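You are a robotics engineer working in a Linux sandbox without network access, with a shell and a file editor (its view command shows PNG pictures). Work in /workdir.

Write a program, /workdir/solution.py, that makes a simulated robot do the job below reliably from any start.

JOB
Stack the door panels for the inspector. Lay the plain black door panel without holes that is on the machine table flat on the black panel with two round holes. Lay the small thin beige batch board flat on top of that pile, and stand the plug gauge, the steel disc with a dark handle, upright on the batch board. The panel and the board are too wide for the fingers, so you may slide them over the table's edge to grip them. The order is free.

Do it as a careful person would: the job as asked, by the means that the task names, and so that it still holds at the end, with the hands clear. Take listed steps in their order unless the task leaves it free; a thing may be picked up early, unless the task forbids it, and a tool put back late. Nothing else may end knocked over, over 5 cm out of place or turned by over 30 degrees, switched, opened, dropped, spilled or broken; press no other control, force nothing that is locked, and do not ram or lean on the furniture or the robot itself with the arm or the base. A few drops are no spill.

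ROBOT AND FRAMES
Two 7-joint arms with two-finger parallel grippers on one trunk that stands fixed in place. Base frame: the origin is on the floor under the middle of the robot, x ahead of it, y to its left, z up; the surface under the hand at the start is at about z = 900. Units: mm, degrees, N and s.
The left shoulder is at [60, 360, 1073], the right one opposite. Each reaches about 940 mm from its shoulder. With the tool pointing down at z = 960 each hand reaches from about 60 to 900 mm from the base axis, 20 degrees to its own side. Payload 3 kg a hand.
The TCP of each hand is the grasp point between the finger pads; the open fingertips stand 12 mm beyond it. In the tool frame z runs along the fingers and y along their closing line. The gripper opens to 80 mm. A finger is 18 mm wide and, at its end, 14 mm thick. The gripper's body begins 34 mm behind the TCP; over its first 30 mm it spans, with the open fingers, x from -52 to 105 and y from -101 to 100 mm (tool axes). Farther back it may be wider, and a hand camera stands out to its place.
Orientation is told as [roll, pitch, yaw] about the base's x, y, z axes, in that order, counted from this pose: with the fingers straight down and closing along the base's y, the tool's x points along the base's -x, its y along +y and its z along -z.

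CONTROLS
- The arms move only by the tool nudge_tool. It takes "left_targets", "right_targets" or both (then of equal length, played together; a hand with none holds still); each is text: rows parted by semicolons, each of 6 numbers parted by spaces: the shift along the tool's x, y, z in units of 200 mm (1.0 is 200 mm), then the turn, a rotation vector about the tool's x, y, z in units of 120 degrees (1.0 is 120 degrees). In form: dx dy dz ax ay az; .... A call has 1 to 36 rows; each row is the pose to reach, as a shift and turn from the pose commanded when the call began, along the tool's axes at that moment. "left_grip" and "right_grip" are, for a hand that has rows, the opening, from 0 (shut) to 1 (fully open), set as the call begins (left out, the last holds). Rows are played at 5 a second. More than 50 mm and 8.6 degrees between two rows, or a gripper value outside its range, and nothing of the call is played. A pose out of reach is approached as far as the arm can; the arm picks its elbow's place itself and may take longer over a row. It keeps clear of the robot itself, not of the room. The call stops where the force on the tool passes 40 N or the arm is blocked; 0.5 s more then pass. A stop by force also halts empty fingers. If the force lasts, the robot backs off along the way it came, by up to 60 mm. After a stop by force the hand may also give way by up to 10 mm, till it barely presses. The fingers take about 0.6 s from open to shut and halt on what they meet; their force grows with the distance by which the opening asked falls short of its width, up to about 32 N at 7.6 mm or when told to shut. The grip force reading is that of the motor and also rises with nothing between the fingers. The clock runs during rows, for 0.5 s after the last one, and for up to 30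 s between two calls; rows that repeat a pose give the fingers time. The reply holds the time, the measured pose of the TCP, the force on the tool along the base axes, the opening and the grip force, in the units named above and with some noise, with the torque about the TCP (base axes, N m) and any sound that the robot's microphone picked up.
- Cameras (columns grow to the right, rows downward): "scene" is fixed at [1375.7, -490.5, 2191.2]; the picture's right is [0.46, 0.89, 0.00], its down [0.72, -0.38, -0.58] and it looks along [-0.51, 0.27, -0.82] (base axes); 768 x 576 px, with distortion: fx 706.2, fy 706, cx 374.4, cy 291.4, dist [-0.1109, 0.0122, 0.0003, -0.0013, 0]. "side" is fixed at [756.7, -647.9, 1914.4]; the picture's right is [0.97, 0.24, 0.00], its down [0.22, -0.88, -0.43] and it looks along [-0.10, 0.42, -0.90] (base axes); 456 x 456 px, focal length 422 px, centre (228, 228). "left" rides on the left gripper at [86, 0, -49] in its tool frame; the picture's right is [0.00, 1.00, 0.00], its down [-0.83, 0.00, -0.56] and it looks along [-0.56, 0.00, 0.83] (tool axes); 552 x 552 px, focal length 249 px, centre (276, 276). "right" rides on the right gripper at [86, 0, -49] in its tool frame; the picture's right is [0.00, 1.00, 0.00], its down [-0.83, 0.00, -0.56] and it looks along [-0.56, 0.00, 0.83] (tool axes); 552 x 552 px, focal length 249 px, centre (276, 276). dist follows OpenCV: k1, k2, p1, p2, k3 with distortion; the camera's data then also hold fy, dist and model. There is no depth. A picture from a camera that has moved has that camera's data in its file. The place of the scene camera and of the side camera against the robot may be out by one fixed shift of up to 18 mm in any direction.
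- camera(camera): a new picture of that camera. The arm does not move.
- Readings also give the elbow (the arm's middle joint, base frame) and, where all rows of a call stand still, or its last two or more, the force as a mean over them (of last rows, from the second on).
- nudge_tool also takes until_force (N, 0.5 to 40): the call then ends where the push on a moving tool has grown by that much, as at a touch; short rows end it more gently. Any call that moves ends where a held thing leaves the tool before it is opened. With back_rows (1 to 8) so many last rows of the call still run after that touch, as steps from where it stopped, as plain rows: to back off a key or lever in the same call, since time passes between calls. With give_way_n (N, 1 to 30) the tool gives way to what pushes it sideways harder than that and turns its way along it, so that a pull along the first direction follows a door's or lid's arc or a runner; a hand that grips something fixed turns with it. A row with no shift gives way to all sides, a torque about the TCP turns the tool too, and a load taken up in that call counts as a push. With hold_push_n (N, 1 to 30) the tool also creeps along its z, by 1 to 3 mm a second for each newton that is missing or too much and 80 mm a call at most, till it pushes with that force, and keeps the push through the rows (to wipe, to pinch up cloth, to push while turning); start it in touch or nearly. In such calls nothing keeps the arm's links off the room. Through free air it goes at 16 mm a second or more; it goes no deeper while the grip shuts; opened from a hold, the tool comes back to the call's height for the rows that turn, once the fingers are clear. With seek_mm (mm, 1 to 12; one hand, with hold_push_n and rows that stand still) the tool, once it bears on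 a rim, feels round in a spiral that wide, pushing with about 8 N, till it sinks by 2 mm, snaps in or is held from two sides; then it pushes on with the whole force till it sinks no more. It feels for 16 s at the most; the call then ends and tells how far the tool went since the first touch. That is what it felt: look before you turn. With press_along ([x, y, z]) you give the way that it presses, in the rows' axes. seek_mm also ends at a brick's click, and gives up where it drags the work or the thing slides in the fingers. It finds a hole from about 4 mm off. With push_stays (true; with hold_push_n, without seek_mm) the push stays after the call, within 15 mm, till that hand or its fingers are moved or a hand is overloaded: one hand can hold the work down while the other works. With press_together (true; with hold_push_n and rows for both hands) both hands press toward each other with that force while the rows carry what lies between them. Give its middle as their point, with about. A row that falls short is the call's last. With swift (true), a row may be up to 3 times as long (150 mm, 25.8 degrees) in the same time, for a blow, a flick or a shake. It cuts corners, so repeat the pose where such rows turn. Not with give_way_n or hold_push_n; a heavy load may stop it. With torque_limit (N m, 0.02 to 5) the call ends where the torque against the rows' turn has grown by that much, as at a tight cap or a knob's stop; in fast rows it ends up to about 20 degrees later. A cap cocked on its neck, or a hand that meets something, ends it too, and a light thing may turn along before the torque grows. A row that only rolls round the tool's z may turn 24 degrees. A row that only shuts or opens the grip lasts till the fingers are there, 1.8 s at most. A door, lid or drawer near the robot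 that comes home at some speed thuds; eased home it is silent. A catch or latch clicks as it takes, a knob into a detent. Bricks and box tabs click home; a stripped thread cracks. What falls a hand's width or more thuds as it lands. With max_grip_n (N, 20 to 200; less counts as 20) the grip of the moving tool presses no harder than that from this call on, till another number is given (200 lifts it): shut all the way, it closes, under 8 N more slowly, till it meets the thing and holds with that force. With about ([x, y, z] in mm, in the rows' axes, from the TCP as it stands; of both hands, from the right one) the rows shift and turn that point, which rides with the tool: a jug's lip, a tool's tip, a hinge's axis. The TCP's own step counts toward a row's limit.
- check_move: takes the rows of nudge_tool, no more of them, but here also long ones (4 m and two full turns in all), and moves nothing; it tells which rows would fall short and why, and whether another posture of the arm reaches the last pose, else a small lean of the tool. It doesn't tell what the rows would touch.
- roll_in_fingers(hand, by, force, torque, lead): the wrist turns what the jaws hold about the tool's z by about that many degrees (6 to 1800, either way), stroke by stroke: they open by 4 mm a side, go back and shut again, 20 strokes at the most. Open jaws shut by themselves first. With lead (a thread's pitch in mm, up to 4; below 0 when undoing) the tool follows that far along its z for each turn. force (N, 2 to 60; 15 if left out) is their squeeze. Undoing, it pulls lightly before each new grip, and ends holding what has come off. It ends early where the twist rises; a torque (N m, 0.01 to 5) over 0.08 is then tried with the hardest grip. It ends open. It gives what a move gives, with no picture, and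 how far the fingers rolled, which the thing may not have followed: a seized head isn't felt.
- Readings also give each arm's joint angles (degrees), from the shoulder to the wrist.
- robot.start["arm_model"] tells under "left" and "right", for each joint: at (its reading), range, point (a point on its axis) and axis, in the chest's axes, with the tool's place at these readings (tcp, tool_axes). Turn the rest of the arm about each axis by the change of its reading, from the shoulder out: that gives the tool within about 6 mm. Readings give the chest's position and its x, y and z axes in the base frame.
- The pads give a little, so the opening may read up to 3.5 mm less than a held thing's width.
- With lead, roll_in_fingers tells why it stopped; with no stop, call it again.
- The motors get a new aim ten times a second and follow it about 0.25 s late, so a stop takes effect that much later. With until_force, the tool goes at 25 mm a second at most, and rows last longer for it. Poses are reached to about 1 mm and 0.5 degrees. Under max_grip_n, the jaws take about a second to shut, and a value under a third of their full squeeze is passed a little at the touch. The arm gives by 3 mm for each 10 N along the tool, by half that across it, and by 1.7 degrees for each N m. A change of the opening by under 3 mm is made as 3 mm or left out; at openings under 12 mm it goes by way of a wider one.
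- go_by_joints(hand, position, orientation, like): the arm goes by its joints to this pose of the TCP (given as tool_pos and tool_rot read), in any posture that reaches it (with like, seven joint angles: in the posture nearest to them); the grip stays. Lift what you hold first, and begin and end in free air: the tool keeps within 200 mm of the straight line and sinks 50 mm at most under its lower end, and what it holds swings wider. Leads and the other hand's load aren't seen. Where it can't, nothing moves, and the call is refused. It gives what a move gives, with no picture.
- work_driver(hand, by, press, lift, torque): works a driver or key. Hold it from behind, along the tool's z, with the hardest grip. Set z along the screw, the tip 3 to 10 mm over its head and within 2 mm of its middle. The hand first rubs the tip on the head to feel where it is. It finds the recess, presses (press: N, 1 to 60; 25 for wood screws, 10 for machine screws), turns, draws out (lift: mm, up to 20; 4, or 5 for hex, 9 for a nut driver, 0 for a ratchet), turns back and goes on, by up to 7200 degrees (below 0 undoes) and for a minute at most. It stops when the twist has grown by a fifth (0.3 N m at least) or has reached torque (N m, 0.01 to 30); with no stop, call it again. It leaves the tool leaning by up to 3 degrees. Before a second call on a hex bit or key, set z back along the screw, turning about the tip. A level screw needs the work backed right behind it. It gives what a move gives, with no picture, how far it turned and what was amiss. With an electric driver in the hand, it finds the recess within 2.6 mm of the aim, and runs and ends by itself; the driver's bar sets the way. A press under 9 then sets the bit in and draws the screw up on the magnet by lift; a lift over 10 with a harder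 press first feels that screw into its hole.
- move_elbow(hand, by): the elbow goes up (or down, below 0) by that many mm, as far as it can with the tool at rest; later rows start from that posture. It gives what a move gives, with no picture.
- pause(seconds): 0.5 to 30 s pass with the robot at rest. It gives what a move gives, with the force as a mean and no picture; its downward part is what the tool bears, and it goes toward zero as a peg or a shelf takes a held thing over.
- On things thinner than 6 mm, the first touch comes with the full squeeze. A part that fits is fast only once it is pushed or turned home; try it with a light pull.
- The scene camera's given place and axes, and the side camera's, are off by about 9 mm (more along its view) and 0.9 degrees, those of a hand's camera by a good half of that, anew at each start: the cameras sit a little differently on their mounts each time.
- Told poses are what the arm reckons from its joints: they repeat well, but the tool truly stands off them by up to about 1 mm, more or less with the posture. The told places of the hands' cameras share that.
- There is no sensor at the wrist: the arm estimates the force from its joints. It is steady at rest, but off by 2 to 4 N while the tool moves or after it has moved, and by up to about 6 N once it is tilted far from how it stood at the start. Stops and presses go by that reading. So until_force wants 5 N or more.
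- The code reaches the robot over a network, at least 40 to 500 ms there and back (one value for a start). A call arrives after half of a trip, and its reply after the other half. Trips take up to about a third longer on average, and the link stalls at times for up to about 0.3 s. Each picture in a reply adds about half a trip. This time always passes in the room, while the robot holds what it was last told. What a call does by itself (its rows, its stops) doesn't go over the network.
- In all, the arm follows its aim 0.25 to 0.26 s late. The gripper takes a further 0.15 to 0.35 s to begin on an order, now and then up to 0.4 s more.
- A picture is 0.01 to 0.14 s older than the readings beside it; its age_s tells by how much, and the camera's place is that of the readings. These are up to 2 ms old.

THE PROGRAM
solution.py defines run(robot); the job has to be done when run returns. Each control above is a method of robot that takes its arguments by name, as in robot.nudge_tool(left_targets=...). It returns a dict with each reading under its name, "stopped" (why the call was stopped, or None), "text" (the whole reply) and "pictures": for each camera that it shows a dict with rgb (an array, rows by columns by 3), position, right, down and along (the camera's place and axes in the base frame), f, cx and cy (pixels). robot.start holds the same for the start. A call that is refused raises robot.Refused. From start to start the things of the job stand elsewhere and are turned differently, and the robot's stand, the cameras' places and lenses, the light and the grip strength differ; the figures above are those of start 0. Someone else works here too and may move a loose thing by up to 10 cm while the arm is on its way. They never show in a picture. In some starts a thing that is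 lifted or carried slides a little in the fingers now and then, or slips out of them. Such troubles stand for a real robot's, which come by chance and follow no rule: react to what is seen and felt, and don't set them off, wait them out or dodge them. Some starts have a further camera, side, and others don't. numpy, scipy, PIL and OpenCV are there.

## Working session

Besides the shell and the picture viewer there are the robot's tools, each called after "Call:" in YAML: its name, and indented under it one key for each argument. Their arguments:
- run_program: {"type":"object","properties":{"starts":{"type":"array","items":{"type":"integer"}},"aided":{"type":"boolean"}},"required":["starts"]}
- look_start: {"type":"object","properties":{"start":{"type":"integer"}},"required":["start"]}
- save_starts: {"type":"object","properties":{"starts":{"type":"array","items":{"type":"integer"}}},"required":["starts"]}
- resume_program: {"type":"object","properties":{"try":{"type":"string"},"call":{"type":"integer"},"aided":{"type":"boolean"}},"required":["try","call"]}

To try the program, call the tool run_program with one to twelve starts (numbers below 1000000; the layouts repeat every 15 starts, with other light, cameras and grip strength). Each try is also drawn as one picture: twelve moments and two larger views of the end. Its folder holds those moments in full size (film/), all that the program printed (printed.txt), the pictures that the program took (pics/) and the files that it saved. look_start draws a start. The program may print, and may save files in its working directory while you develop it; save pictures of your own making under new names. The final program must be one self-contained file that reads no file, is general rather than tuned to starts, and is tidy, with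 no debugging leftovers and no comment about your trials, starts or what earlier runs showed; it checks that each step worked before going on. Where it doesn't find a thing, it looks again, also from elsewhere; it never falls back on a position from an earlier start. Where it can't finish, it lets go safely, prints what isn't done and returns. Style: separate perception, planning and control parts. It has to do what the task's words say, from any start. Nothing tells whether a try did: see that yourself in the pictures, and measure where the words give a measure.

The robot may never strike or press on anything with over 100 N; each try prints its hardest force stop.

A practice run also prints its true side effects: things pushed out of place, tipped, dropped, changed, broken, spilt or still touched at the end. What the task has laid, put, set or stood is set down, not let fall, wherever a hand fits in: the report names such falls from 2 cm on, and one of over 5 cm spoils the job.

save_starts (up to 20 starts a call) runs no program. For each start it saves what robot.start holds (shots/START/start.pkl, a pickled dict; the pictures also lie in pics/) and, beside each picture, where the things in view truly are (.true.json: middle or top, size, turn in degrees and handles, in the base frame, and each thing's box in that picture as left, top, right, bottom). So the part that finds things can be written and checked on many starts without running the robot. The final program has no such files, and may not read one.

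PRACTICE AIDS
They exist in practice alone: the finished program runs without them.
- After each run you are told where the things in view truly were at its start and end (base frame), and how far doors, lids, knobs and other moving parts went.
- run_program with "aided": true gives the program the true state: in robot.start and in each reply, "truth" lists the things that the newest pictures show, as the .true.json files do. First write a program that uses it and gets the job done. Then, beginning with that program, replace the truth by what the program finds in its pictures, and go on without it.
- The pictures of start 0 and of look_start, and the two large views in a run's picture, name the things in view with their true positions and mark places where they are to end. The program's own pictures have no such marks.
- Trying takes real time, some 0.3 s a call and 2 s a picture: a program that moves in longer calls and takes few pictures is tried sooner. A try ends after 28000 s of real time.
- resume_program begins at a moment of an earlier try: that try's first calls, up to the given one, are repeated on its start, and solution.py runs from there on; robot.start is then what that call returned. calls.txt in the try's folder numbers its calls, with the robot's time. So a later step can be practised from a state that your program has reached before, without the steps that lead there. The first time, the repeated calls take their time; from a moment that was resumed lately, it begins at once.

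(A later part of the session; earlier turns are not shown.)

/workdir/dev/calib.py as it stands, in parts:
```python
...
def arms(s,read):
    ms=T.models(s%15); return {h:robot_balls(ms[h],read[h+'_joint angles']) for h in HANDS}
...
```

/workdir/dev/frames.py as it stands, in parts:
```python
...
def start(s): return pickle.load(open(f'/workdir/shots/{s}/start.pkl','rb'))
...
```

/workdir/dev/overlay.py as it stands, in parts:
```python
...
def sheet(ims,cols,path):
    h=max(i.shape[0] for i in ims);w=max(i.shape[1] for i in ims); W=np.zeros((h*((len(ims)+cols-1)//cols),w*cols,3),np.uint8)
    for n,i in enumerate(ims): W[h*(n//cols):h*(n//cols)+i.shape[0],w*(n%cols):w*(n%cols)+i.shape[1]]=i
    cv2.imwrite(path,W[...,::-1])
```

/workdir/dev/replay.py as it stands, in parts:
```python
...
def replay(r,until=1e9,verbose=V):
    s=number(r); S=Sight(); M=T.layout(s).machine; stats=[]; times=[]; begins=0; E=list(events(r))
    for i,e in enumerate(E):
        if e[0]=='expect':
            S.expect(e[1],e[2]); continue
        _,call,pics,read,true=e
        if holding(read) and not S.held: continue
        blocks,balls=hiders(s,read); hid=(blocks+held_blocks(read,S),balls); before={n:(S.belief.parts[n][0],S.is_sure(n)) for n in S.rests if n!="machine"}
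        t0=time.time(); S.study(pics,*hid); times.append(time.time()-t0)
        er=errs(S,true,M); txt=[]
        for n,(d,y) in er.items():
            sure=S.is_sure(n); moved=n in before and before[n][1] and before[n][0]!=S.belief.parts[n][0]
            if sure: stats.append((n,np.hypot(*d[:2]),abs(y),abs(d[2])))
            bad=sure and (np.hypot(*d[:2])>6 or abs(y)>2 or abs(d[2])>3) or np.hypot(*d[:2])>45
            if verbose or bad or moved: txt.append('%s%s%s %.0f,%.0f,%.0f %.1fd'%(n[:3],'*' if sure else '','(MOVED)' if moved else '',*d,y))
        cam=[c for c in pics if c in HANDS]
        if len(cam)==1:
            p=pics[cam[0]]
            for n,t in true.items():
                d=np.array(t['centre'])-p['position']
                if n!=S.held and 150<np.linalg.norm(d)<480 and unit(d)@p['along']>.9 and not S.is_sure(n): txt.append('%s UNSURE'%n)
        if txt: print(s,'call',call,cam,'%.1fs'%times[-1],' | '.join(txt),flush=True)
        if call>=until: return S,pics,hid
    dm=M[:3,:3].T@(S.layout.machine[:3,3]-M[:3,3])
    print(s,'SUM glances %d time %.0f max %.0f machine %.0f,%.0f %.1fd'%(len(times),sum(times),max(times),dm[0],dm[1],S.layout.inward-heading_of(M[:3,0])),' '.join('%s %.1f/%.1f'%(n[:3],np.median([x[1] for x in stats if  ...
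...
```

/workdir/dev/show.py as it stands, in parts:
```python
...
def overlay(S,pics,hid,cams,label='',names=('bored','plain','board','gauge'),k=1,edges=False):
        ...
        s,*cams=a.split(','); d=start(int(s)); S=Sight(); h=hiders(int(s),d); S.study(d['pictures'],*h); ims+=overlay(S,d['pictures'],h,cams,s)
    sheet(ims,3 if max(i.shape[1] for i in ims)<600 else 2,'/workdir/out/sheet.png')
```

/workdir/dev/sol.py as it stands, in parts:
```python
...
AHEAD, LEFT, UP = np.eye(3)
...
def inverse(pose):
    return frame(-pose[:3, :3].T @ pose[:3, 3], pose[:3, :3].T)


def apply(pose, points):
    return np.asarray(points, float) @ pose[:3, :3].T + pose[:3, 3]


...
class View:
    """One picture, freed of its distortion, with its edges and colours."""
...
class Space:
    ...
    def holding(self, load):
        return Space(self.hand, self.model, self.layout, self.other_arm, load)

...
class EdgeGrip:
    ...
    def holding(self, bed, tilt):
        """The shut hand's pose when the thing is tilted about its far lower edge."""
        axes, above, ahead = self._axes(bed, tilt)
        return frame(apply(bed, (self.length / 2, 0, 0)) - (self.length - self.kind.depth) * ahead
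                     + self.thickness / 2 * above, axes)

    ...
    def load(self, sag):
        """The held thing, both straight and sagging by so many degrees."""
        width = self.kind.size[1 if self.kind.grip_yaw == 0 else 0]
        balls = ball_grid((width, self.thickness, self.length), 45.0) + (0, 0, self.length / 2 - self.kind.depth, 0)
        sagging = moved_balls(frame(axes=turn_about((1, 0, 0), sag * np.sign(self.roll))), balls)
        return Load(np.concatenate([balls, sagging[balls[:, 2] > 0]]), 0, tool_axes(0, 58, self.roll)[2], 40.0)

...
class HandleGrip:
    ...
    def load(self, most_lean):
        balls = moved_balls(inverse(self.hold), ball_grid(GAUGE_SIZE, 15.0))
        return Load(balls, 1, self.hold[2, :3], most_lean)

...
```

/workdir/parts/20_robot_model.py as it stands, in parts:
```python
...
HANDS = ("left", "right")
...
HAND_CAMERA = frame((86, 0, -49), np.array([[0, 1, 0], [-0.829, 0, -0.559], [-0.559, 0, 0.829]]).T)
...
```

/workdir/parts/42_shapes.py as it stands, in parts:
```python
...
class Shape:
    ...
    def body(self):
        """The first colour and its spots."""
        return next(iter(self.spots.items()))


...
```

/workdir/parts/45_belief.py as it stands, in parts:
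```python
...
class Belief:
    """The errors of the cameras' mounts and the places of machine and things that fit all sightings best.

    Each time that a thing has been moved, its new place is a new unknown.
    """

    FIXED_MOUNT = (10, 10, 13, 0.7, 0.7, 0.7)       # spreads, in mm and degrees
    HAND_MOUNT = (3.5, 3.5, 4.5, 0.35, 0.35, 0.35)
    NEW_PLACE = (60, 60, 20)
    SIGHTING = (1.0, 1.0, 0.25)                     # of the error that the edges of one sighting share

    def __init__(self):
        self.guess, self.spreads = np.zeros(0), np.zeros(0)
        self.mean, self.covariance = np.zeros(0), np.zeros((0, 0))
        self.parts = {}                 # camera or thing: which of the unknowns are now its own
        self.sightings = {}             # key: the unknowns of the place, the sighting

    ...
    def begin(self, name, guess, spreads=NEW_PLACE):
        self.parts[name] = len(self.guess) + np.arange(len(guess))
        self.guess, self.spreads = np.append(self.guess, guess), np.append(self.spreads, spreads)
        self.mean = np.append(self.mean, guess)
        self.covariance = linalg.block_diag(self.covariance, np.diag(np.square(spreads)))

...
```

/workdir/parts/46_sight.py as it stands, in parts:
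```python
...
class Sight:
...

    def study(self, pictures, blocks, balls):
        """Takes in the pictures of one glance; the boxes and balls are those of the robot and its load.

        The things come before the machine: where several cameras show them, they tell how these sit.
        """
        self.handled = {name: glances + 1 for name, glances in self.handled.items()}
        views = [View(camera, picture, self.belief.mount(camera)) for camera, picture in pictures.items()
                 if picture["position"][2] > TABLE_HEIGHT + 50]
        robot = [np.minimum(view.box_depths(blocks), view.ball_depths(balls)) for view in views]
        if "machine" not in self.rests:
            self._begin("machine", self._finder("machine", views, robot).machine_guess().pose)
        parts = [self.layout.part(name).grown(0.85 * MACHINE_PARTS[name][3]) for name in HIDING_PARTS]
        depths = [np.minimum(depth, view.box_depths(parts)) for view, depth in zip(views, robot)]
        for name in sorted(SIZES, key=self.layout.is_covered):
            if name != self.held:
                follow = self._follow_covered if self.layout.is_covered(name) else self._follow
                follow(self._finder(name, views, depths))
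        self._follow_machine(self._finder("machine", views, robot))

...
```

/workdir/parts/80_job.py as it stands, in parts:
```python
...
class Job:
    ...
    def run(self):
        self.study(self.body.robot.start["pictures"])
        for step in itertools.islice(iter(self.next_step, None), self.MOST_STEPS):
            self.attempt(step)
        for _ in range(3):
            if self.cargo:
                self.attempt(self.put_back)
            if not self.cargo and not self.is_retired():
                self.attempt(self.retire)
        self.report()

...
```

```bash
cd /workdir/dev && export OMP_NUM_THREADS=1 OPENBLAS_NUM_THREADS=1 && python3 - <<'EOF'
from replay import *
from show import overlay
from overlay import sheet
import contextlib,io
r='/workdir/runs/027_start8'; ims=[]
for call in (79,102):
    with contextlib.redirect_stdout(io.StringIO()): S,pics,hid=replay(r,call)
    ims+=overlay(S,pics,hid,['left'],str(call),k=1.5,edges=True); print({k:v for k,v in pics['left'].items() if k in('age_s','position','along')})
sheet(ims,2,'/workdir/out/sheet.png')
EOF
```

```text
{'position': array([ 728.5,  -11. , 1234.6]), 'along': array([ 0.0066, -0.0114, -0.9999]), 'age_s': 0.024}
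{'position': array([ 609.8, -235.7, 1250.9]), 'along': array([-0.2552,  0.1519, -0.9548]), 'age_s': 0.02}
```

View /workdir/out/sheet.png

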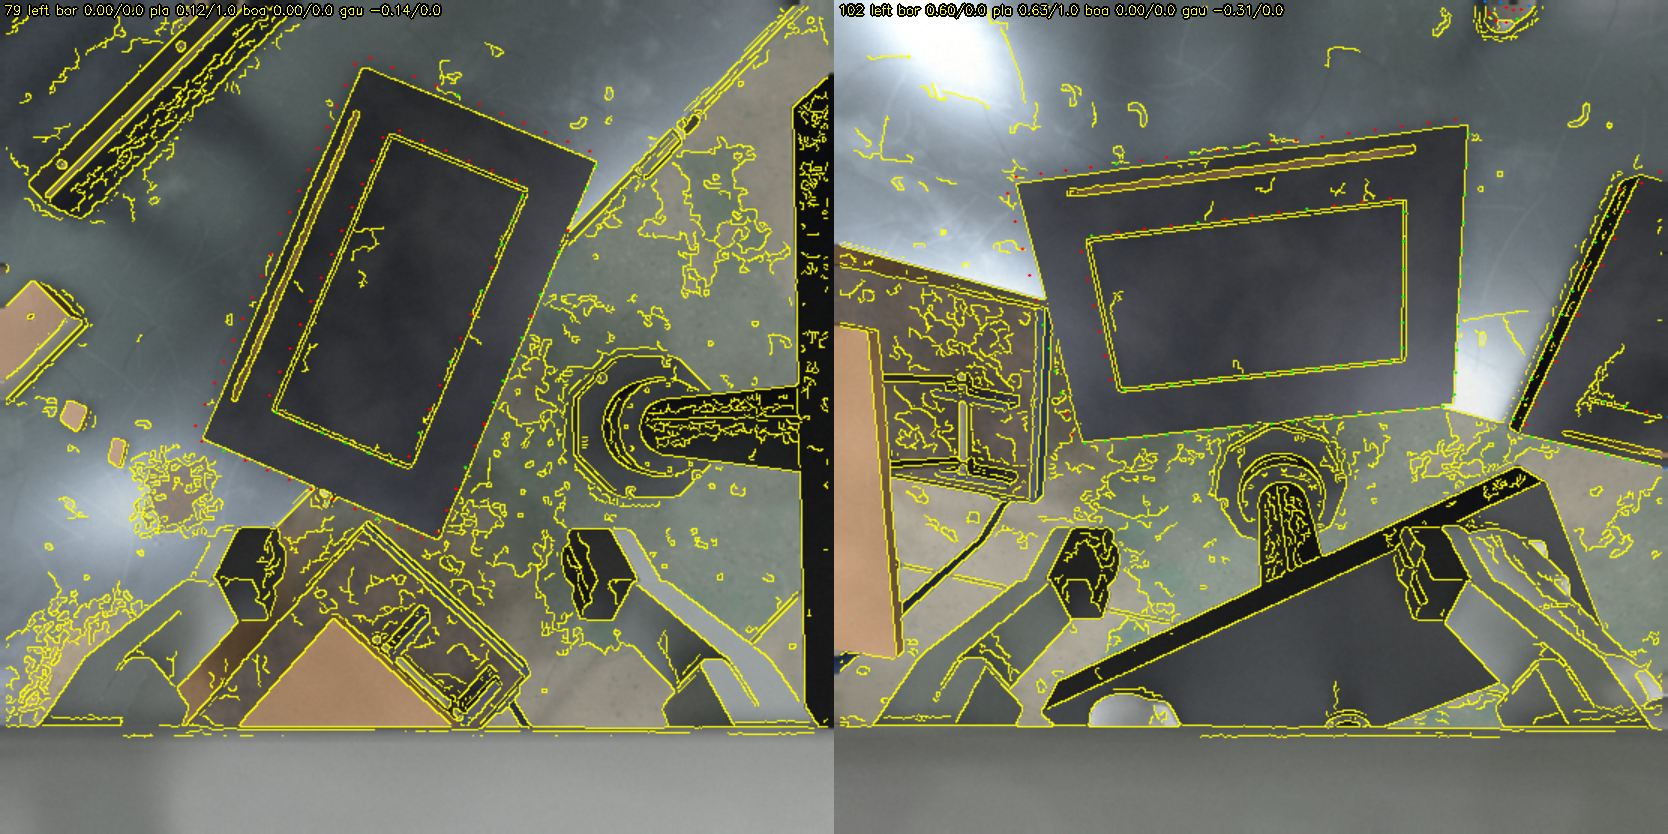

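```bash
cd /workdir/dev && python3 - <<'EOF'
import cv2,numpy as np,pickle
ims=[]
for s,c in ((0,'left'),(8,'left'),(11,'left'),(8,'right'),(3,'right'),(6,'right'),(13,'left'),(5,'left')):
    d=pickle.load(open(f'/workdir/shots/{s}/start.pkl','rb')); p=d['pictures'][c]; im=cv2.resize(np.ascontiguousarray(p['rgb'][310:520]),None,fx=1.5,fy=1.5,interpolation=cv2.INTER_CUBIC)
    cv2.putText(im,f"{s} {c} f{p['f']:.1f} c{p['cx']:.0f},{p['cy']:.0f} w{d[c+'_width']}",(4,14),0,.5,(255,255,0),1); ims.append(im)
cv2.imwrite('/workdir/out/sheet.png',np.vstack([np.hstack(ims[i:i+2]) for i in range(0,8,2)])[...,::-1])
EOF
```

```text
(no output)
```

View /workdir/out/sheet.png

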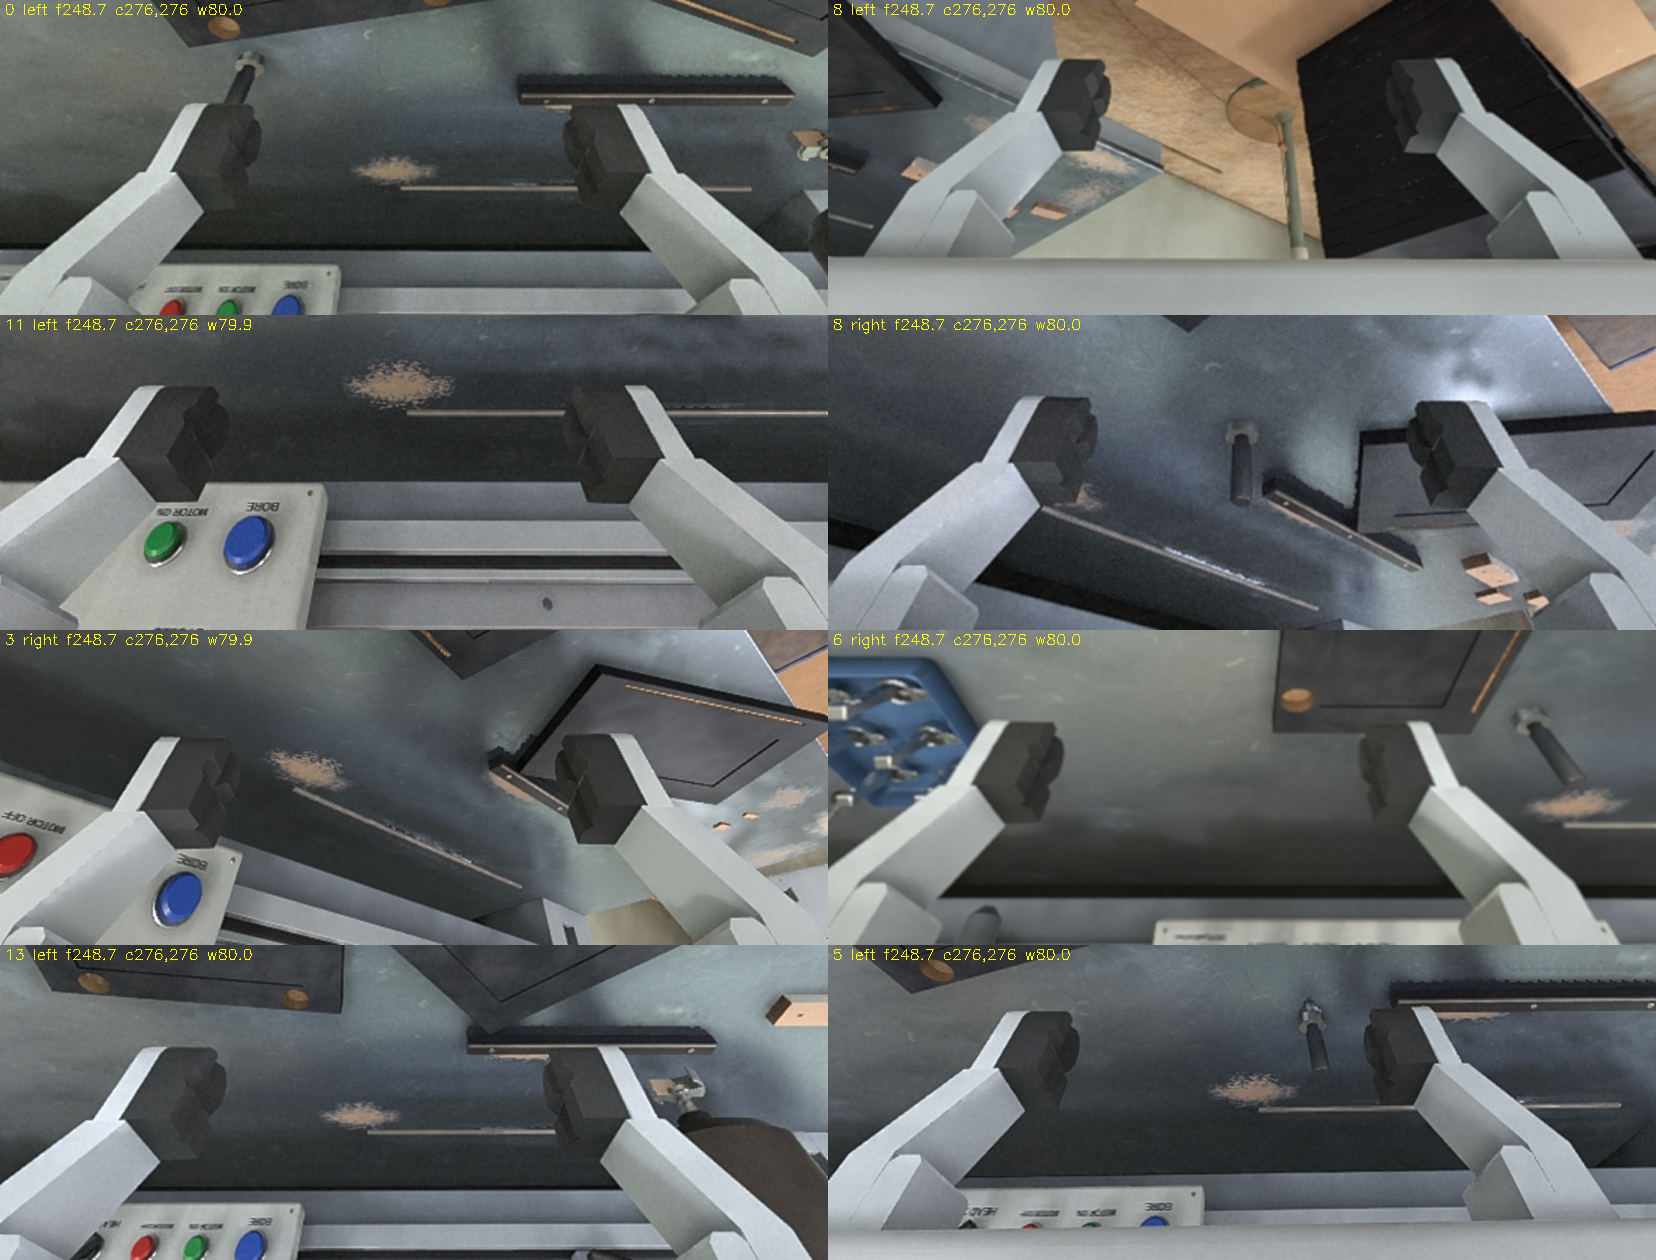

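```bash
cd /workdir/dev && export OMP_NUM_THREADS=1 OPENBLAS_NUM_THREADS=1 && grep -n "HAND_CAMERA" ../parts/20_robot_model.py; cat > fing.py <<'EOF'
from data import *
import time
def shift(view,opening,X=9.5,Y=10.,Z=-7.):
    border=np.concatenate([np.linspace((X,0,Z+2),(X,0,Z+14),8),np.linspace((X-2,0,Z),(X-16,0,Z),8)])
    light,dark=(apply(inverse(HAND_CAMERA),np.concatenate([border+side*(opening/2+Y+aside)*LEFT for side in (1,-1)])) for aside in (.6,-.6))
    def lightness(points):
        x,y=(points[...,:2]/points[...,2:]*view.focus+view.centre).T
        return ndimage.map_coordinates(view.lightness,(y,x),order=1,mode='nearest').mean(0)
    best=np.zeros(3)
    for reach in (20,1):
        shifts=best+reach*np.array(list(itertools.product(np.linspace(-1,1,41 if reach>1 else 11),repeat=3)))
        contrast=lightness(light-shifts[:,None])-lightness(dark-shifts[:,None]); best=shifts[contrast.argmax()]
    return best,contrast.max()
if __name__=='__main__':
    cal=pickle.load(open('/workdir/out/mounts.pkl','rb')); out={}; t0=time.time()
    for s in range(35):
        d=pickle.load(open(f'/workdir/shots/{s}/start.pkl','rb'))
        for c in HANDS: out[s,c]=shift(View(c,d['pictures'][c],np.zeros(6)),d[c+'_width'])
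    A=np.array([v[0] for v in out.values()]); C=np.array([v[1] for v in out.values()])
    print('time',(time.time()-t0)/70,'mean',A.mean(0),'sd',A.std(0),'max',np.abs(A).max(0),'contrast',np.percentile(C,[0,5,50,100]))
    D=[]
    for (s,c),(b,k) in out.items():
        if s in cal and np.abs(cal[s][c]).max()>0: print(s,c,np.round(b,1),np.round(cal[s][c],1)); D.append((b,cal[s][c]))
    pickle.dump(out,open('/workdir/out/fing.pkl','wb'))
EOF
python3 fing.py
```

```text
10:HAND_CAMERA = frame((86, 0, -49), np.array([[0, 1, 0], [-0.829, 0, -0.559], [-0.559, 0, 0.829]]).T)
time 0.33635799544198175 mean [-0.24        0.01142857 -2.85714286] sd [3.2463782  3.15918357 5.79163366] max [ 8.6  7.  16.8] contrast [0.58998346 0.72267621 0.84988904 1.01475954]
0 left [ 0.6 -6.2 -0.8] [-0.3 -5.   0.6  0.5 -0.1  0.1]
0 right [-1.2 -2.4  1.2] [-0.3 -2.5  3.6 -0.2 -0.3  0.3]
1 left [-1.4  2.8 -9. ] [-1.9  2.5 -6.1 -0.1  0.  -0.5]
1 right [ 1.6 -2.  -8.2] [ 1.2 -2.3 -4.7 -0.2  0.1 -0.3]
2 left [-6.6  2.2  0.6] [-6.4  0.8  2.1 -0.1 -0.1  0.2]
3 right [ 4.2 -4.8  3.6] [ 3.6 -5.3  5.8  0.5  0.6  0.1]
5 left [ 6.   1.6 -7.2] [ 5.5  1.3 -4.   0.3  0.5  0.3]
5 right [ 1.  -0.4 -4.6] [ 1.9 -1.8  0.2  0.   0.3  0.5]
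6 left [-1.6 -5.2 -4.8] [-0.7 -5.2 -3.3 -0.1 -0.5  0.2]
6 right [ 8.6 -4.2 -3.6] [ 8.5 -3.7 -0.1  0.2  0.1 -0.2]
7 left [-0.8  2.4 -3.2] [-1.8  1.5  3.  -0.1 -0.2  0.3]
7 right [-2.8  1.8  3. ] [-3.2  1.6  6.6  0.3  0.5  0.1]
8 right [-2.8 -0.4  1.6] [-2.9  0.3  3.8  0.1 -0.2 -0.5]
9 left [ -2.8   5.8 -12.6] [-1.7  5.5  1.8 -0.3 -0.1 -0. ]
9 right [-4.6  2.2 -7. ] [-5.4  2.9 -3.4  0.3  0.6  0.2]
10 left [-3.2  0.8 -1.6] [-2.9  2.1 -2.6  0.4  0.2  0.4]
10 right [-0.6  2.4  1.6] [-1.   2.3  4.4  0.2 -0.1  0.2]
11 left [4.4 5.4 9.6] [ 4.9  3.5  9.9 -0.3 -0.4 -0.1]
11 right [3.4 0.4 2.8] [ 2.5  0.5  4.9 -0.1  0.3 -0. ]
12 left [-3.  -3.8 -8.2] [-3.7 -3.8 -6.1  0.2  0.1 -0.4]
12 right [ 0.6 -3.2 -2.2] [ 0.5 -4.  -0.6 -0.  -0.3  0.2]
13 left [ 7.6 -3.8  4. ] [ 6.  -4.9  5.2  0.3  0.3  0.2]
13 right [-1.4  3.6 -2. ] [-1.2  4.6  2.9  0.3 -0.2 -0.1]
14 left [-0.4  2.6  4. ] [ 1.3  1.9  7.4 -0.1 -0.1  0.2]
14 right [ 5.8 -0.2 -8.4] [ 6.3  0.1 -4.8  0.3 -0.1  0.2]
34 left [-1.2  2.8  2.2] [-0.1  3.6  0.4 -0.2 -0.  -0.1]
34 right [-7.   2.6  5.2] [-6.7  1.3  7.4 -0.7  0.2 -0.1]
```

```bash
cd /workdir && python3 - <<'EOF'
def sub(f,a,b):
    s=open(f).read(); assert s.count(a)==1,(f,a,s.count(a)); open(f,'w').write(s.replace(a,b))
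f='parts/44_search.py'
s=open(f).read()+'''

def hand_camera_shift(view, opening):
    """How far a hand's camera sits off its told place, by the borders between light fingers and dark pads.

    None if they are not seen.
    """
    def lightness(shifts, aside):
        border = np.concatenate([PAD_BORDER + side * (opening / 2 + PAD_THICKNESS + aside) * LEFT for side in (1, -1)])
        points = apply(inverse(HAND_CAMERA), border) - shifts[:, None]
        columns, rows = (points[..., :2] / points[..., 2:] * view.focus + view.centre).T
        return ndimage.map_coordinates(view.lightness, (rows, columns), order=1, mode="nearest").mean(0)

    best = np.zeros(3)
    for step, count in ((1.0, 22), (0.2, 5)):
        shifts = best + step * np.array(list(itertools.product(range(-count, count + 1), repeat=3)))
        contrast = lightness(shifts, 0.6) - lightness(shifts, -0.6)
        best = shifts[contrast.argmax()]
    return best if contrast.max() > 0.4 else None
'''
open(f,'w').write(s)
f='parts/42_shapes.py'
s=open(f).read()+'''
# In the tool frame, but for y: where the back of a finger's pad meets the finger, as the hand's camera sees it.
PAD_BORDER = np.concatenate([np.linspace((8, 0, -2.8), (8, 0, 9.2), 8), np.linspace((6, 0, -4.8), (-8, 0, -4.8), 8)])
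PAD_THICKNESS = 10.0
'''
open(f,'w').write(s)
sub('parts/45_belief.py','''    HAND_MOUNT = (3.5, 3.5, 4.5, 0.35, 0.35, 0.35)
''','''    HAND_MOUNT = (3.5, 3.5, 6.5, 0.35, 0.35, 0.35)
    MEASURED_MOUNT = (0.9, 0.9, 1.2, 0.35, 0.35, 0.35)
''')
sub('parts/46_sight.py','''    def study(self, pictures, blocks, balls):
''','''    def calibrate(self, hand, picture, opening):
        """Learns from a picture of the fingers how a hand's camera sits."""
        shift = hand_camera_shift(View(hand, picture, np.zeros(6)), opening)
        if shift is not None:
            self.belief.begin(hand, [*shift, 0, 0, 0], Belief.MEASURED_MOUNT)

    def study(self, pictures, blocks, balls):
''')
sub('parts/80_job.py','''        self.study(self.body.robot.start["pictures"])
''','''        pictures = self.body.robot.start["pictures"]
        for hand, arm in self.body.arms.items():
            self.sight.calibrate(hand, pictures[hand], arm.width)
        self.study(pictures)
''')
sub('dev/replay.py','''        if holding(read) and not S.held: continue
''','''        if call==0:
            for h in HANDS: S.calibrate(h,pics[h],read[h+'_width'])
        if holding(read) and not S.held: continue
''')
EOF
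grep -n "Sight()" dev/tstart.py dev/show.py; cat dev/tstart.py; python3 build.py lib; cd dev; R=027 ./par.sh replay.py 8 11 6 13
```

```text
dev/tstart.py:10:    d=start(s); t0=time.time(); S=Sight(); s%2 and os.environ.get('NOSIDE') and d['pictures'].pop('side',0); S.study(d['pictures'],*hiders(s,d)); L=S.layout; Tr=T.layout(s)
dev/show.py:29:        s,*cams=a.split(','); d=start(int(s)); S=Sight(); h=hiders(int(s),d); S.study(d['pictures'],*h); ims+=overlay(S,d['pictures'],h,cams,s)
from calib import *
from frames import start
def err(L,Tr,n):
    a,b=(L.machine,Tr.machine) if n=='machine' else (getattr(L,n) and getattr(L,n).pose,getattr(Tr,n).pose)
    if a is None: return '%s -'%n[:2]
    d=Tr.machine[:3,:3].T@(a[:3,3]-b[:3,3]); y=wrap(place_of(a)[2]-place_of(b)[2],SH[n].period or 1e-9)
    return '%s %.0f,%.0f%s%s'%(n[:2],d[0],d[1],' %.1fd'%y if abs(y)>.6 else '',' z%.0f!'%d[2] if abs(d[2])>3 else '')+('!!' if np.abs(d).max()>25 or abs(y)>4 else '')
if __name__=='__main__':
  for s in map(int,sys.argv[1:]):
    d=start(s); t0=time.time(); S=Sight(); s%2 and os.environ.get('NOSIDE') and d['pictures'].pop('side',0); S.study(d['pictures'],*hiders(s,d)); L=S.layout; Tr=T.layout(s)
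    print(s,'%.0fs doubt %.0f |'%(time.time()-t0,L.doubt),' | '.join(err(L,Tr,n)+('*' if n!='machine' and S.is_sure(n) else '') for n in SH),flush=True)
   machine [ 654. -124.  -45.] 1600 None
   machine [400. 450.   0.] 3855 None
   machine [350. 350.   0.] 3636 None
   machine [500. 375.   0.] 2758 None
6 SUM glances 24 time 22 max 10 machine -0,0 -0.0d pla 1.4/4.6 bor 1.0/3.1 boa 1.6/2.0 gau 1.6/1.8
8 call 142 [] 0.8s pla 84,-478,18 -19.2d
8 call 145 ['right'] 1.6s pla 84,-478,18 -19.2d
8 call 195 ['right'] 0.6s boa(MOVED) -12,8,0 -0.8d
8 SUM glances 33 time 33 max 10 machine 2,1 -0.2d pla 1.7/3.8 bor 0.7/2.2 boa 0.9/1.6 gau 1.4/3.9
11 call 175 ['right'] 0.5s boa*(MOVED) 13,-2,0 0.7d
11 call 178 [] 0.4s boa* 13,-2,0 0.7d
11 call 182 ['right'] 0.5s boa*(MOVED) -1,0,0 0.1d
11 SUM glances 32 time 27 max 10 machine -1,-0 0.0d pla 1.8/2.5 bor 1.5/1.9 boa 1.3/13.6 gau 1.5/2.3
13 call 106 ['right'] 0.6s boa(MOVED) 2,0,0 -0.5d
13 SUM glances 19 time 21 max 10 machine 1,1 0.1d pla 1.7/3.9 bor 1.4/3.8 boa 2.5/3.1 gau 1.7/2.4
```

```bash
cd /workdir && cat parts/50_space.py parts/52_motion.py
```

```text
# ======================================================================================
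# Planning: free space
# ======================================================================================

def ball_grid(size, spacing):
    """Balls that stand for a flat thing or a post of this size: place and radius."""
    radius = min(size) / 2
    lines = [np.linspace(radius - s / 2, s / 2 - radius, math.ceil((s - 2 * radius) / spacing) + 1)
             for s in size]
    return np.array([(*place, radius) for place in itertools.product(*lines)])


def moved_balls(pose, balls):
    return np.column_stack([apply(pose, balls[:, :3]), balls[:, 3]])


def ball_middles(poses, balls):
    """The middles of balls that ride on a frame, for many poses of it."""
    return balls[:, :3] @ poses[:, :3, :3].transpose(0, 2, 1) + poses[:, None, :3, 3]


def ball_gaps(middles, radii, other_middles, other_radii):
    """The least gap between two sets of balls, for many postures."""
    middles, other_middles = middles.astype(np.float32), other_middles.astype(np.float32)
    squares = (dot(middles, middles)[..., :, None] + dot(other_middles, other_middles)[..., None, :]
               - 2 * middles @ np.swapaxes(other_middles, -1, -2))
    return (np.sqrt(np.maximum(squares, 0)) - (radii[:, None] + other_radii).astype(np.float32)).min((1, 2))


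def hand_balls(opening=FULL_OPENING):
    finger = FINGER_BALLS + (0, opening / 2, 0, 0)
    return np.concatenate([HAND_BALLS, finger, finger * (1, -1, 1, 1)])


def robot_balls(model, posture):
    """Balls that fill an arm and its hand where they are."""
    middles, tools = model.balls(np.array([posture], float))
    return np.concatenate([np.column_stack([middles[0], ARM_BALLS[:, 4]]), moved_balls(tools[0], hand_balls()[::3])])


class Obstacles:
    """Rounded boxes, and how far balls are from them."""

    def __init__(self, blocks_and_radii):
        blocks, radii = zip(*blocks_and_radii)
        inverses = np.array([inverse(block.pose) for block in blocks], np.float32)
        self.turns = inverses[:, :3, :3].transpose(1, 0, 2).reshape(-1, 3)
        self.shifts = inverses[:, :3, 3].T.reshape(-1, 1)
        self.halves = (np.array([block.size for block in blocks], np.float32) / 2).T.reshape(-1, 1)
        self.radii = np.array(radii, np.float32)[:, None]

    @staticmethod
    def of(layout, leave_out=(), gauge_margin=8):
        parts = {name: (layout.part(name), part[3]) for name, part in MACHINE_PARTS.items()}
        parts |= {name: (thing, gauge_margin if name == "gauge" else 1) for name, thing in layout.things().items()}
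        return Obstacles([(block, radius + layout.doubt) for name, (block, radius) in parts.items()
                          if name not in leave_out])

    def distance(self, points):
        beyond = self.turns @ points.reshape(-1, 3).T.astype(np.float32)
        beyond += self.shifts
        np.abs(beyond, out=beyond)
        beyond -= self.halves
        np.maximum(beyond, 0, out=beyond)
        beyond *= beyond
        gaps = np.sqrt(beyond.reshape(3, len(self.radii), -1).sum(0)) - self.radii
        return gaps.min(0).reshape(points.shape[:-1])

    def clearance(self, middles, radii):
        """The least gap between the boxes and each set of balls (sets x balls x 3)."""
        return np.concatenate([(self.distance(middles[first:first + 64]) - radii).min(1)
                               for first in range(0, len(middles), 64)])

    def clearance_of(self, balls, poses):
        """The least gap between the boxes and balls that ride on a frame, for each pose of it."""
        return self.clearance(ball_middles(poses, balls), balls[:, 3])


@dataclass(frozen=True)
class Load:
    """A held thing and the rules for carrying it."""
    balls: np.ndarray           # in the tool frame
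    level_axis: int             # this axis of the tool stays level
    upward: np.ndarray          # this direction of the tool frame stays near the vertical,
    most_lean: float            # within so many degrees


class Space:
    """The room that one arm moves in: tells how much clearance its poses and postures have."""

    ARM_MARGIN = 10.0           # kept between the arm and the room
    OTHER_ARM_MARGIN = 40.0
    JOINT_MARGIN = 6.0          # degrees kept from the joints' ends
    MOST_STRAIN = 28.0          # near this, the arm is too close to a singular posture
    BASE = ARM_BALLS[:, 0] <= 2
    UPPER = ARM_BALLS[:, 0] <= 4
    WRIST = ARM_BALLS[:, 3] >= 560
    STAND = Obstacles([(Block.spanning(np.eye(4), *ranges), 10) for ranges in STAND])

    def __init__(self, hand, model, layout, other_arm, load=None):
        """other_arm are the balls that fill the other arm."""
        self.hand, self.model, self.layout, self.load = hand, model, layout, load
        self.other_arm = other_arm
        self.room = Obstacles.of(layout)
        self.riders = np.concatenate([hand_balls()[::2]] + ([] if load is None else [load.balls[::2]]))

    def without(self, *names):
        return Space(self.hand, self.model, self.layout.without(*names), self.other_arm, self.load)

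    def holding(self, load):
        return Space(self.hand, self.model, self.layout, self.other_arm, load)

    def hand_clearance(self, tools, opening=FULL_OPENING):
        return self.room.clearance_of(hand_balls(opening), tools)

    def arm_clearance(self, postures):
        """The clearance of the arm from the room, and of arm, hand and load from the robot."""
        arm, tools = self.model.balls(postures)
        radii = ARM_BALLS[:, 4]
        riders = ball_middles(tools, self.riders)
        outer = np.concatenate([arm[:, ~self.BASE], riders], axis=1)
        outer_radii = np.concatenate([radii[~self.BASE], self.riders[:, 3]])
        other = self.other_arm
        return np.min([
            self.room.clearance(arm[:, ~self.BASE], radii[~self.BASE] + self.ARM_MARGIN),
            self.STAND.clearance(outer, outer_radii),
            ball_gaps(arm[:, self.BASE], radii[self.BASE], arm[:, self.WRIST], radii[self.WRIST]) - 10,
            ball_gaps(arm[:, self.UPPER], radii[self.UPPER], riders, self.riders[:, 3]) - 15,
            ball_gaps(outer, outer_radii, other[:, :3], other[:, 3]) - self.OTHER_ARM_MARGIN,
            (self.model.limit_margin(postures) - self.JOINT_MARGIN) * 4], axis=0)

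    def load_clearance(self, tools):
        """How well the load keeps off the room, and stays upright and low over the table."""
        middles = tools[:, :3, :3] @ self.load.balls[:, :3].mean(0) + tools[:, :3, 3]
        lean = np.degrees(np.arccos(np.clip(tools[:, 2, :3] @ self.load.upward, -1, 1)))
        return np.min([self.room.clearance_of(self.load.balls, tools), (self.load.most_lean - lean) * 3,
                       10 + self.layout.depth_of(middles) / 5,
                       10 + (self.layout.table_height + 330 - middles[:, 2]) / 10], axis=0)

    def tool_clearance(self, tools):
        free = self.hand_clearance(tools)
        return free if self.load is None else np.minimum(free, self.load_clearance(tools))

    def clearance(self, postures):
        return np.minimum(self.arm_clearance(postures), self.tool_clearance(self.model.tools(postures)))

    def levelled(self, postures):
        """The nearest postures in which the load is level."""
        for _ in range(0 if self.load is None else 3):
            links = self.model.links(postures)
            level = links[:, 6, :3, :3] @ self.model.tool_at_zero[:3, self.load.level_axis]
            axes = np.einsum("njab,jb->nja", links[:, :, :3, :3], self.model.axes)
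            slopes = axes[..., 0] * level[:, None, 1] - axes[..., 1] * level[:, None, 0]
            motion = slopes / JOINT_LEVERS
            postures = postures - np.degrees(motion * (level[:, 2] / (dot(motion, slopes) + 1e-4))[:, None])
        return postures

    def postures_for(self, tools, least=0.0, spacing=8.0):
        """The free postures that reach these tool poses: number of the pose, posture, clearance."""
        source, postures = self.model.solve(np.asarray(tools), spacing)
        if not len(source):
            return source, postures, np.zeros(0)
        clearance = self.arm_clearance(postures)
        free = clearance >= least
        return source[free], postures[free], clearance[free]

    def follow(self, postures, steps):
        """Where the arm's controller takes postures along steps of tool poses (one row for each).

        Gives the postures and the least clearance so far at every step; a run is given up, with a
        clearance of minus infinity, after it has met something or fallen behind.
        """
        path = np.zeros(steps.shape[:2] + (7,))
        clearance = np.full(steps.shape[:2], -np.inf)
        running, least = np.arange(len(postures)), np.full(len(postures), np.inf)
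        for index in range(steps.shape[1]):
            if not len(running):
                break
            postures, strain = self.model.track(postures, steps[running, index])
            least = np.min([least, self.arm_clearance(postures), (self.MOST_STRAIN - strain) * 2], axis=0)
            path[running, index], clearance[running, index] = postures, least
            going = least > -self.ARM_MARGIN
            running, postures, least = running[going], postures[going], least[going]
        return path, clearance
# ======================================================================================
# Planning: motions of one arm
# ======================================================================================

JOINT_LEVERS = np.array([9.0, 9.0, 6.0, 7.0, 3.5, 4.0, 2.0])    # mm that the arm moves for a degree
AMPLE = 25.0                # a clearance of this many mm is all that is asked for


def joint_distance(a, b):
    return np.abs(a - b) @ JOINT_LEVERS


def tightness(clearance):
    """The cost of having less than ample clearance."""
    lack = np.clip(AMPLE - clearance, 0, 1e3)
    return 1.5 * lack + lack ** 2 / 5


@dataclass
class Course:
    """Named legs of tool poses that a hand goes through one after the other."""
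    legs: dict
    cost: float = 0.0
    opening: float = FULL_OPENING
    manner: object = None       # how the hand slides the thing
    place: np.ndarray = None    # where the thing lies that the course picks up
    outcome: np.ndarray = None  # the pose in which the course leaves the thing

    @cached_property
    def steps(self):
        poses = [pose for leg in self.legs.values() for pose in leg]
        return np.concatenate([poses[:1], interpolate(poses[0], poses[1:])]) if poses[1:] else np.array(poses)

    def shifted(self, by):
        return replace(self, legs={name: [shifted(pose, by) for pose in leg] for name, leg in self.legs.items()})


@dataclass
class Fit:
    """A course, and postures in which an arm can go through it."""
    hand: str
    course: Course
    postures: np.ndarray
    clearance: float

    @property
    def cost(self):
        return self.course.cost + tightness(self.clearance)


def padded(runs):
    """Runs of poses as one array; the shorter ones stand still at their ends."""
    longest = max(len(run) for run in runs)
    return np.array([run[np.minimum(np.arange(longest), len(run) - 1)] for run in runs])


def starting_postures(space, tools, most):
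    """For each tool pose up to so many free postures that differ well: numbers and postures."""
    source, postures, clearance = space.postures_for(np.reshape(tools, (-1, 4, 4)), least=2.0, spacing=6.0)
    chosen = []
    for number in np.unique(source):
        own = np.flatnonzero(source == number)
        worth = np.minimum(clearance[own], 2 * AMPLE) + AMPLE
        apart = np.full(len(own), 1e4)
        for _ in range(min(most, len(own))):
            best = np.argmax(apart * worth)
            chosen.append(own[best])
            apart = np.minimum(apart, joint_distance(postures[own], postures[own[best]]))
    return source[chosen], postures[chosen]


def fit_courses(space, courses, most=8):
    """All found ways in which the arm can go through one of the courses, the best first."""
    if not courses:
        return []
    reached, _, _ = space.postures_for([course.steps[-1] for course in courses])
    courses = [courses[number] for number in np.unique(reached)]
    if not courses:
        return []
    source, postures = starting_postures(space, [course.steps[0] for course in courses], most)
    paths, clearance = space.follow(postures, padded([course.steps for course in courses])[source])
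    fits = [Fit(space.hand, courses[number], path[:len(courses[number].steps)], least)
            for number, path, least in zip(source, paths, clearance[:, -1]) if least >= 0]
    return sorted(fits, key=lambda fit: fit.cost)


def course_clearance(space, posture, steps):
    """The least clearance of the arm when it goes through the steps from this posture."""
    return space.follow(np.array([posture]), steps[None])[1][0, -1]


class Router:
    """Finds a way from one of the starts to one of the goals by growing a tree from either side.

    Its lines are straight between postures, bent only to keep a load level.
    """

    STEP = 40.0

    def __init__(self, space, starts, goals, wanted, random):
        self.space, self.wanted, self.random = space, wanted, random
        self.starts, self.goals = np.array(starts), np.array(goals)
        self.ends = np.concatenate([self.starts, self.goals])
        self.at_ends = space.clearance(self.ends)

    def find(self, rounds):
        """The postures of a way in short steps and the numbers of its start and goal, or None."""
        trees = [[[start] for start in self.starts], [[goal] for goal in self.goals]]
        side, grown, aims = 0, trees[0], [np.zeros((0, 7))] * 2
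        for round_ in range(2 * rounds):
            ways = self._join(grown, trees[1 - side])
            if ways:
                way = min(ways, key=self._length)
                way = self._shorten(way if side == 0 else way[::-1])
                return (way, int(joint_distance(self.starts, way[0]).argmin()),
                        int(joint_distance(self.goals, way[-1]).argmin()))
            if round_ % 10 == 0:
                more = self._free_postures()
                aims = [np.concatenate([own, more]) for own in aims]
            side = round_ % 2
            if not len(aims[side]):
                break
            grown, aims[side] = self._grow(trees[side], trees[1 - side], aims[side])
        return None

    @staticmethod
    def _length(way):
        return np.linalg.norm(np.diff(way, axis=0) * JOINT_LEVERS, axis=1).sum()

    def _spare(self, postures):
        """The clearance beyond what is needed; near the way's ends less will do."""
        needed = (self.at_ends - 2 + 0.03 * joint_distance(postures[:, None], self.ends)).min(1)
        return self.space.clearance(postures) - np.minimum(needed, self.wanted)

    def _lines(self, starts, ends):
        """The free beginning of each line, as postures, and whether that is all of it."""
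        counts = np.ceil(joint_distance(starts, ends) / self.STEP).astype(int) + 1
        postures = self.space.levelled(np.concatenate(
            [np.linspace(start, end, count + 1) for start, end, count in zip(starts, ends, counts)]))
        free = self._spare(postures) >= 0
        free[1:] &= joint_distance(postures[1:], postures[:-1]) < 2.5 * self.STEP
        firsts = np.cumsum(counts + 1)[:-1]
        return [(line[1:], True) if ok[1:].all() else (line[1:1 + np.argmin(ok[1:])], False)
                for line, ok in zip(np.split(postures, firsts), np.split(free, firsts))]

    def _creep(self, stems, aims, steps=14, tries=8):
        """Lengthens branches toward their aims by small steps that feel round what is in the way."""
        branches, going = [list(stem) for stem in stems], np.arange(len(stems))
        for _ in range(steps):
            tips = np.array([branches[number][-1] for number in going])
            left = (aims[going] - tips) * JOINT_LEVERS
            moves = unit(unit(left + 1e-6)[:, None] + self.random.normal(0, 0.5, (len(going), tries, 7)))
            trials = self.space.levelled((tips[:, None] + 0.7 * self.STEP * moves / JOINT_LEVERS).reshape(-1, 7))
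            spare, trials = self._spare(trials).reshape(-1, tries), trials.reshape(-1, tries, 7)
            gain = (np.linalg.norm(left, axis=1)[:, None]
                    - np.linalg.norm((aims[going, None] - trials) * JOINT_LEVERS, axis=2))
            worth = np.where(spare >= 0, gain + 1.5 * np.minimum(spare, 12), -np.inf)
            for number, trial, value in zip(going, trials, worth):
                if value.max() > 0:
                    branches[number].append(trial[value.argmax()])
            going = going[worth.max(1) > 0]
            if not len(going):
                break
        return branches

    @staticmethod
    def _nearest(tree, postures):
        tips = spatial.cKDTree([branch[-1] * JOINT_LEVERS for branch in tree])
        distances, numbers = tips.query(postures * JOINT_LEVERS, p=1)
        return [tree[number] for number in numbers], distances

    def _join(self, branches, other_tree):
        """Reaches from the other tree toward the branches; gives the ways that this completes."""
        stems, distances = self._nearest(other_tree, np.array([branch[-1] for branch in branches]))
        branches, stems = zip(*[(branches[number], stems[number]) for number in np.argsort(distances)[:4]])
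        aims = np.array([branch[-1] for branch in branches])
        for _ in range(2):
            lines = self._lines(np.array([stem[-1] for stem in stems]), aims)
            stems = [stem + list(line) for stem, (line, _) in zip(stems, lines)]
            ways = [np.array(branch[:-1] + stem[::-1]) for branch, stem, (_, whole) in zip(branches, stems, lines)
                    if whole]
            if ways:
                return ways
            stems = self._creep(stems, aims)
        other_tree += stems
        return []

    def _free_postures(self, count=1200):
        """Free postures whose tools are scattered around the straight ways between the ends."""
        space, random = self.space, self.random
        first, last = (random.choice(space.model.tools(ends), count) for ends in (self.starts, self.goals))
        places = first[:, :3, 3] + random.random((count, 1)) * (last - first)[:, :3, 3]
        places += random.normal((0, 0, 50), (80, 80, 70), (count, 3))
        axes = np.where(random.random((count, 1, 1)) < 0.5, first, last)[:, :3, :3]
        tilt_axis = np.eye(3)[1 if space.load is None else space.load.level_axis]
        tools = frames(places, turn_about(UP, random.normal(0, 50, count)) @ axes
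                       @ turn_about(tilt_axis, random.normal(0, 30, count)))
        tools = tools[space.tool_clearance(tools) > self.wanted + 4]
        source, postures, _ = space.postures_for(tools, self.wanted + 4, spacing=15.0)
        return postures[random.random(len(source)) < 5 / np.bincount(source)[source]]

    def _grow(self, tree, other_tree, aims, count=10):
        """Adds branches toward some of the aims, those near both trees first; gives the rest too."""
        stems, distances = self._nearest(tree, aims)
        order = distances * self.random.uniform(0.7, 1.5, len(aims)) + 0.6 * self._nearest(other_tree, aims)[1]
        chosen = np.argsort(order + 1e4 * (distances < 4 * self.STEP))[:count]
        grown = self._creep([stems[number] for number in chosen], aims[chosen], steps=22)
        tree += grown
        return grown, np.delete(aims, chosen, axis=0)

    def _shorten(self, way):
        for round_ in range(16):
            firsts = self.random.integers(0, len(way), 6)
            pairs = np.column_stack([firsts, np.minimum(firsts + self.random.integers(4, 40, 6), len(way) - 1)])
            if round_ < 3:
                pairs[0, 0], pairs[1, 1] = 0, len(way) - 1
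            lines = self._lines(*way[pairs.T])
            free_from, parts = 0, []
            for (first, last), (line, whole) in sorted(zip(pairs, lines), key=lambda cut: tuple(cut[0])):
                if whole and free_from <= first < last:
                    parts += [way[free_from:first + 1], line[:-1]]
                    free_from = last
            way = np.concatenate(parts + [way[free_from:]])
        return way


def plan_approach(space, start, fits, random):
    """A way to the beginning of one of the fits, by their cost and nearness: way and fit, or None."""
    fits = sorted(fits, key=lambda fit: fit.cost + joint_distance(start, fit.postures[0]) / 60)
    for count, wanted, rounds in ((2, AMPLE, 4), (8, AMPLE, 15), (30, AMPLE / 2, 40), (30, 4, 60)):
        goals = [fit.postures[0] for fit in fits[:count]]
        found = goals and Router(space, [start], goals, wanted, random).find(rounds)
        if found:
            return found[0], fits[found[2]]
    return None


def rest_fits(space):
    """Postures in which an idle arm is folded up beside the robot."""
    postures = np.array([(turn, lean, 0, bend, 0, 180 - bend - lean, 0)
                         for turn in range(-150, -30, 10) for lean, bend in ((-30, 130), (-45, 140), (-20, 110))],
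                        float)
    fits = [Fit(space.hand, Course({"rest": [space.model.tool(posture)]}, abs(posture[0] + 100) + max(0, 80 - gap)),
                posture[None], gap) for posture, gap in zip(postures, space.clearance(postures)) if gap >= AMPLE]
    return sorted(fits, key=lambda fit: fit.cost)
```

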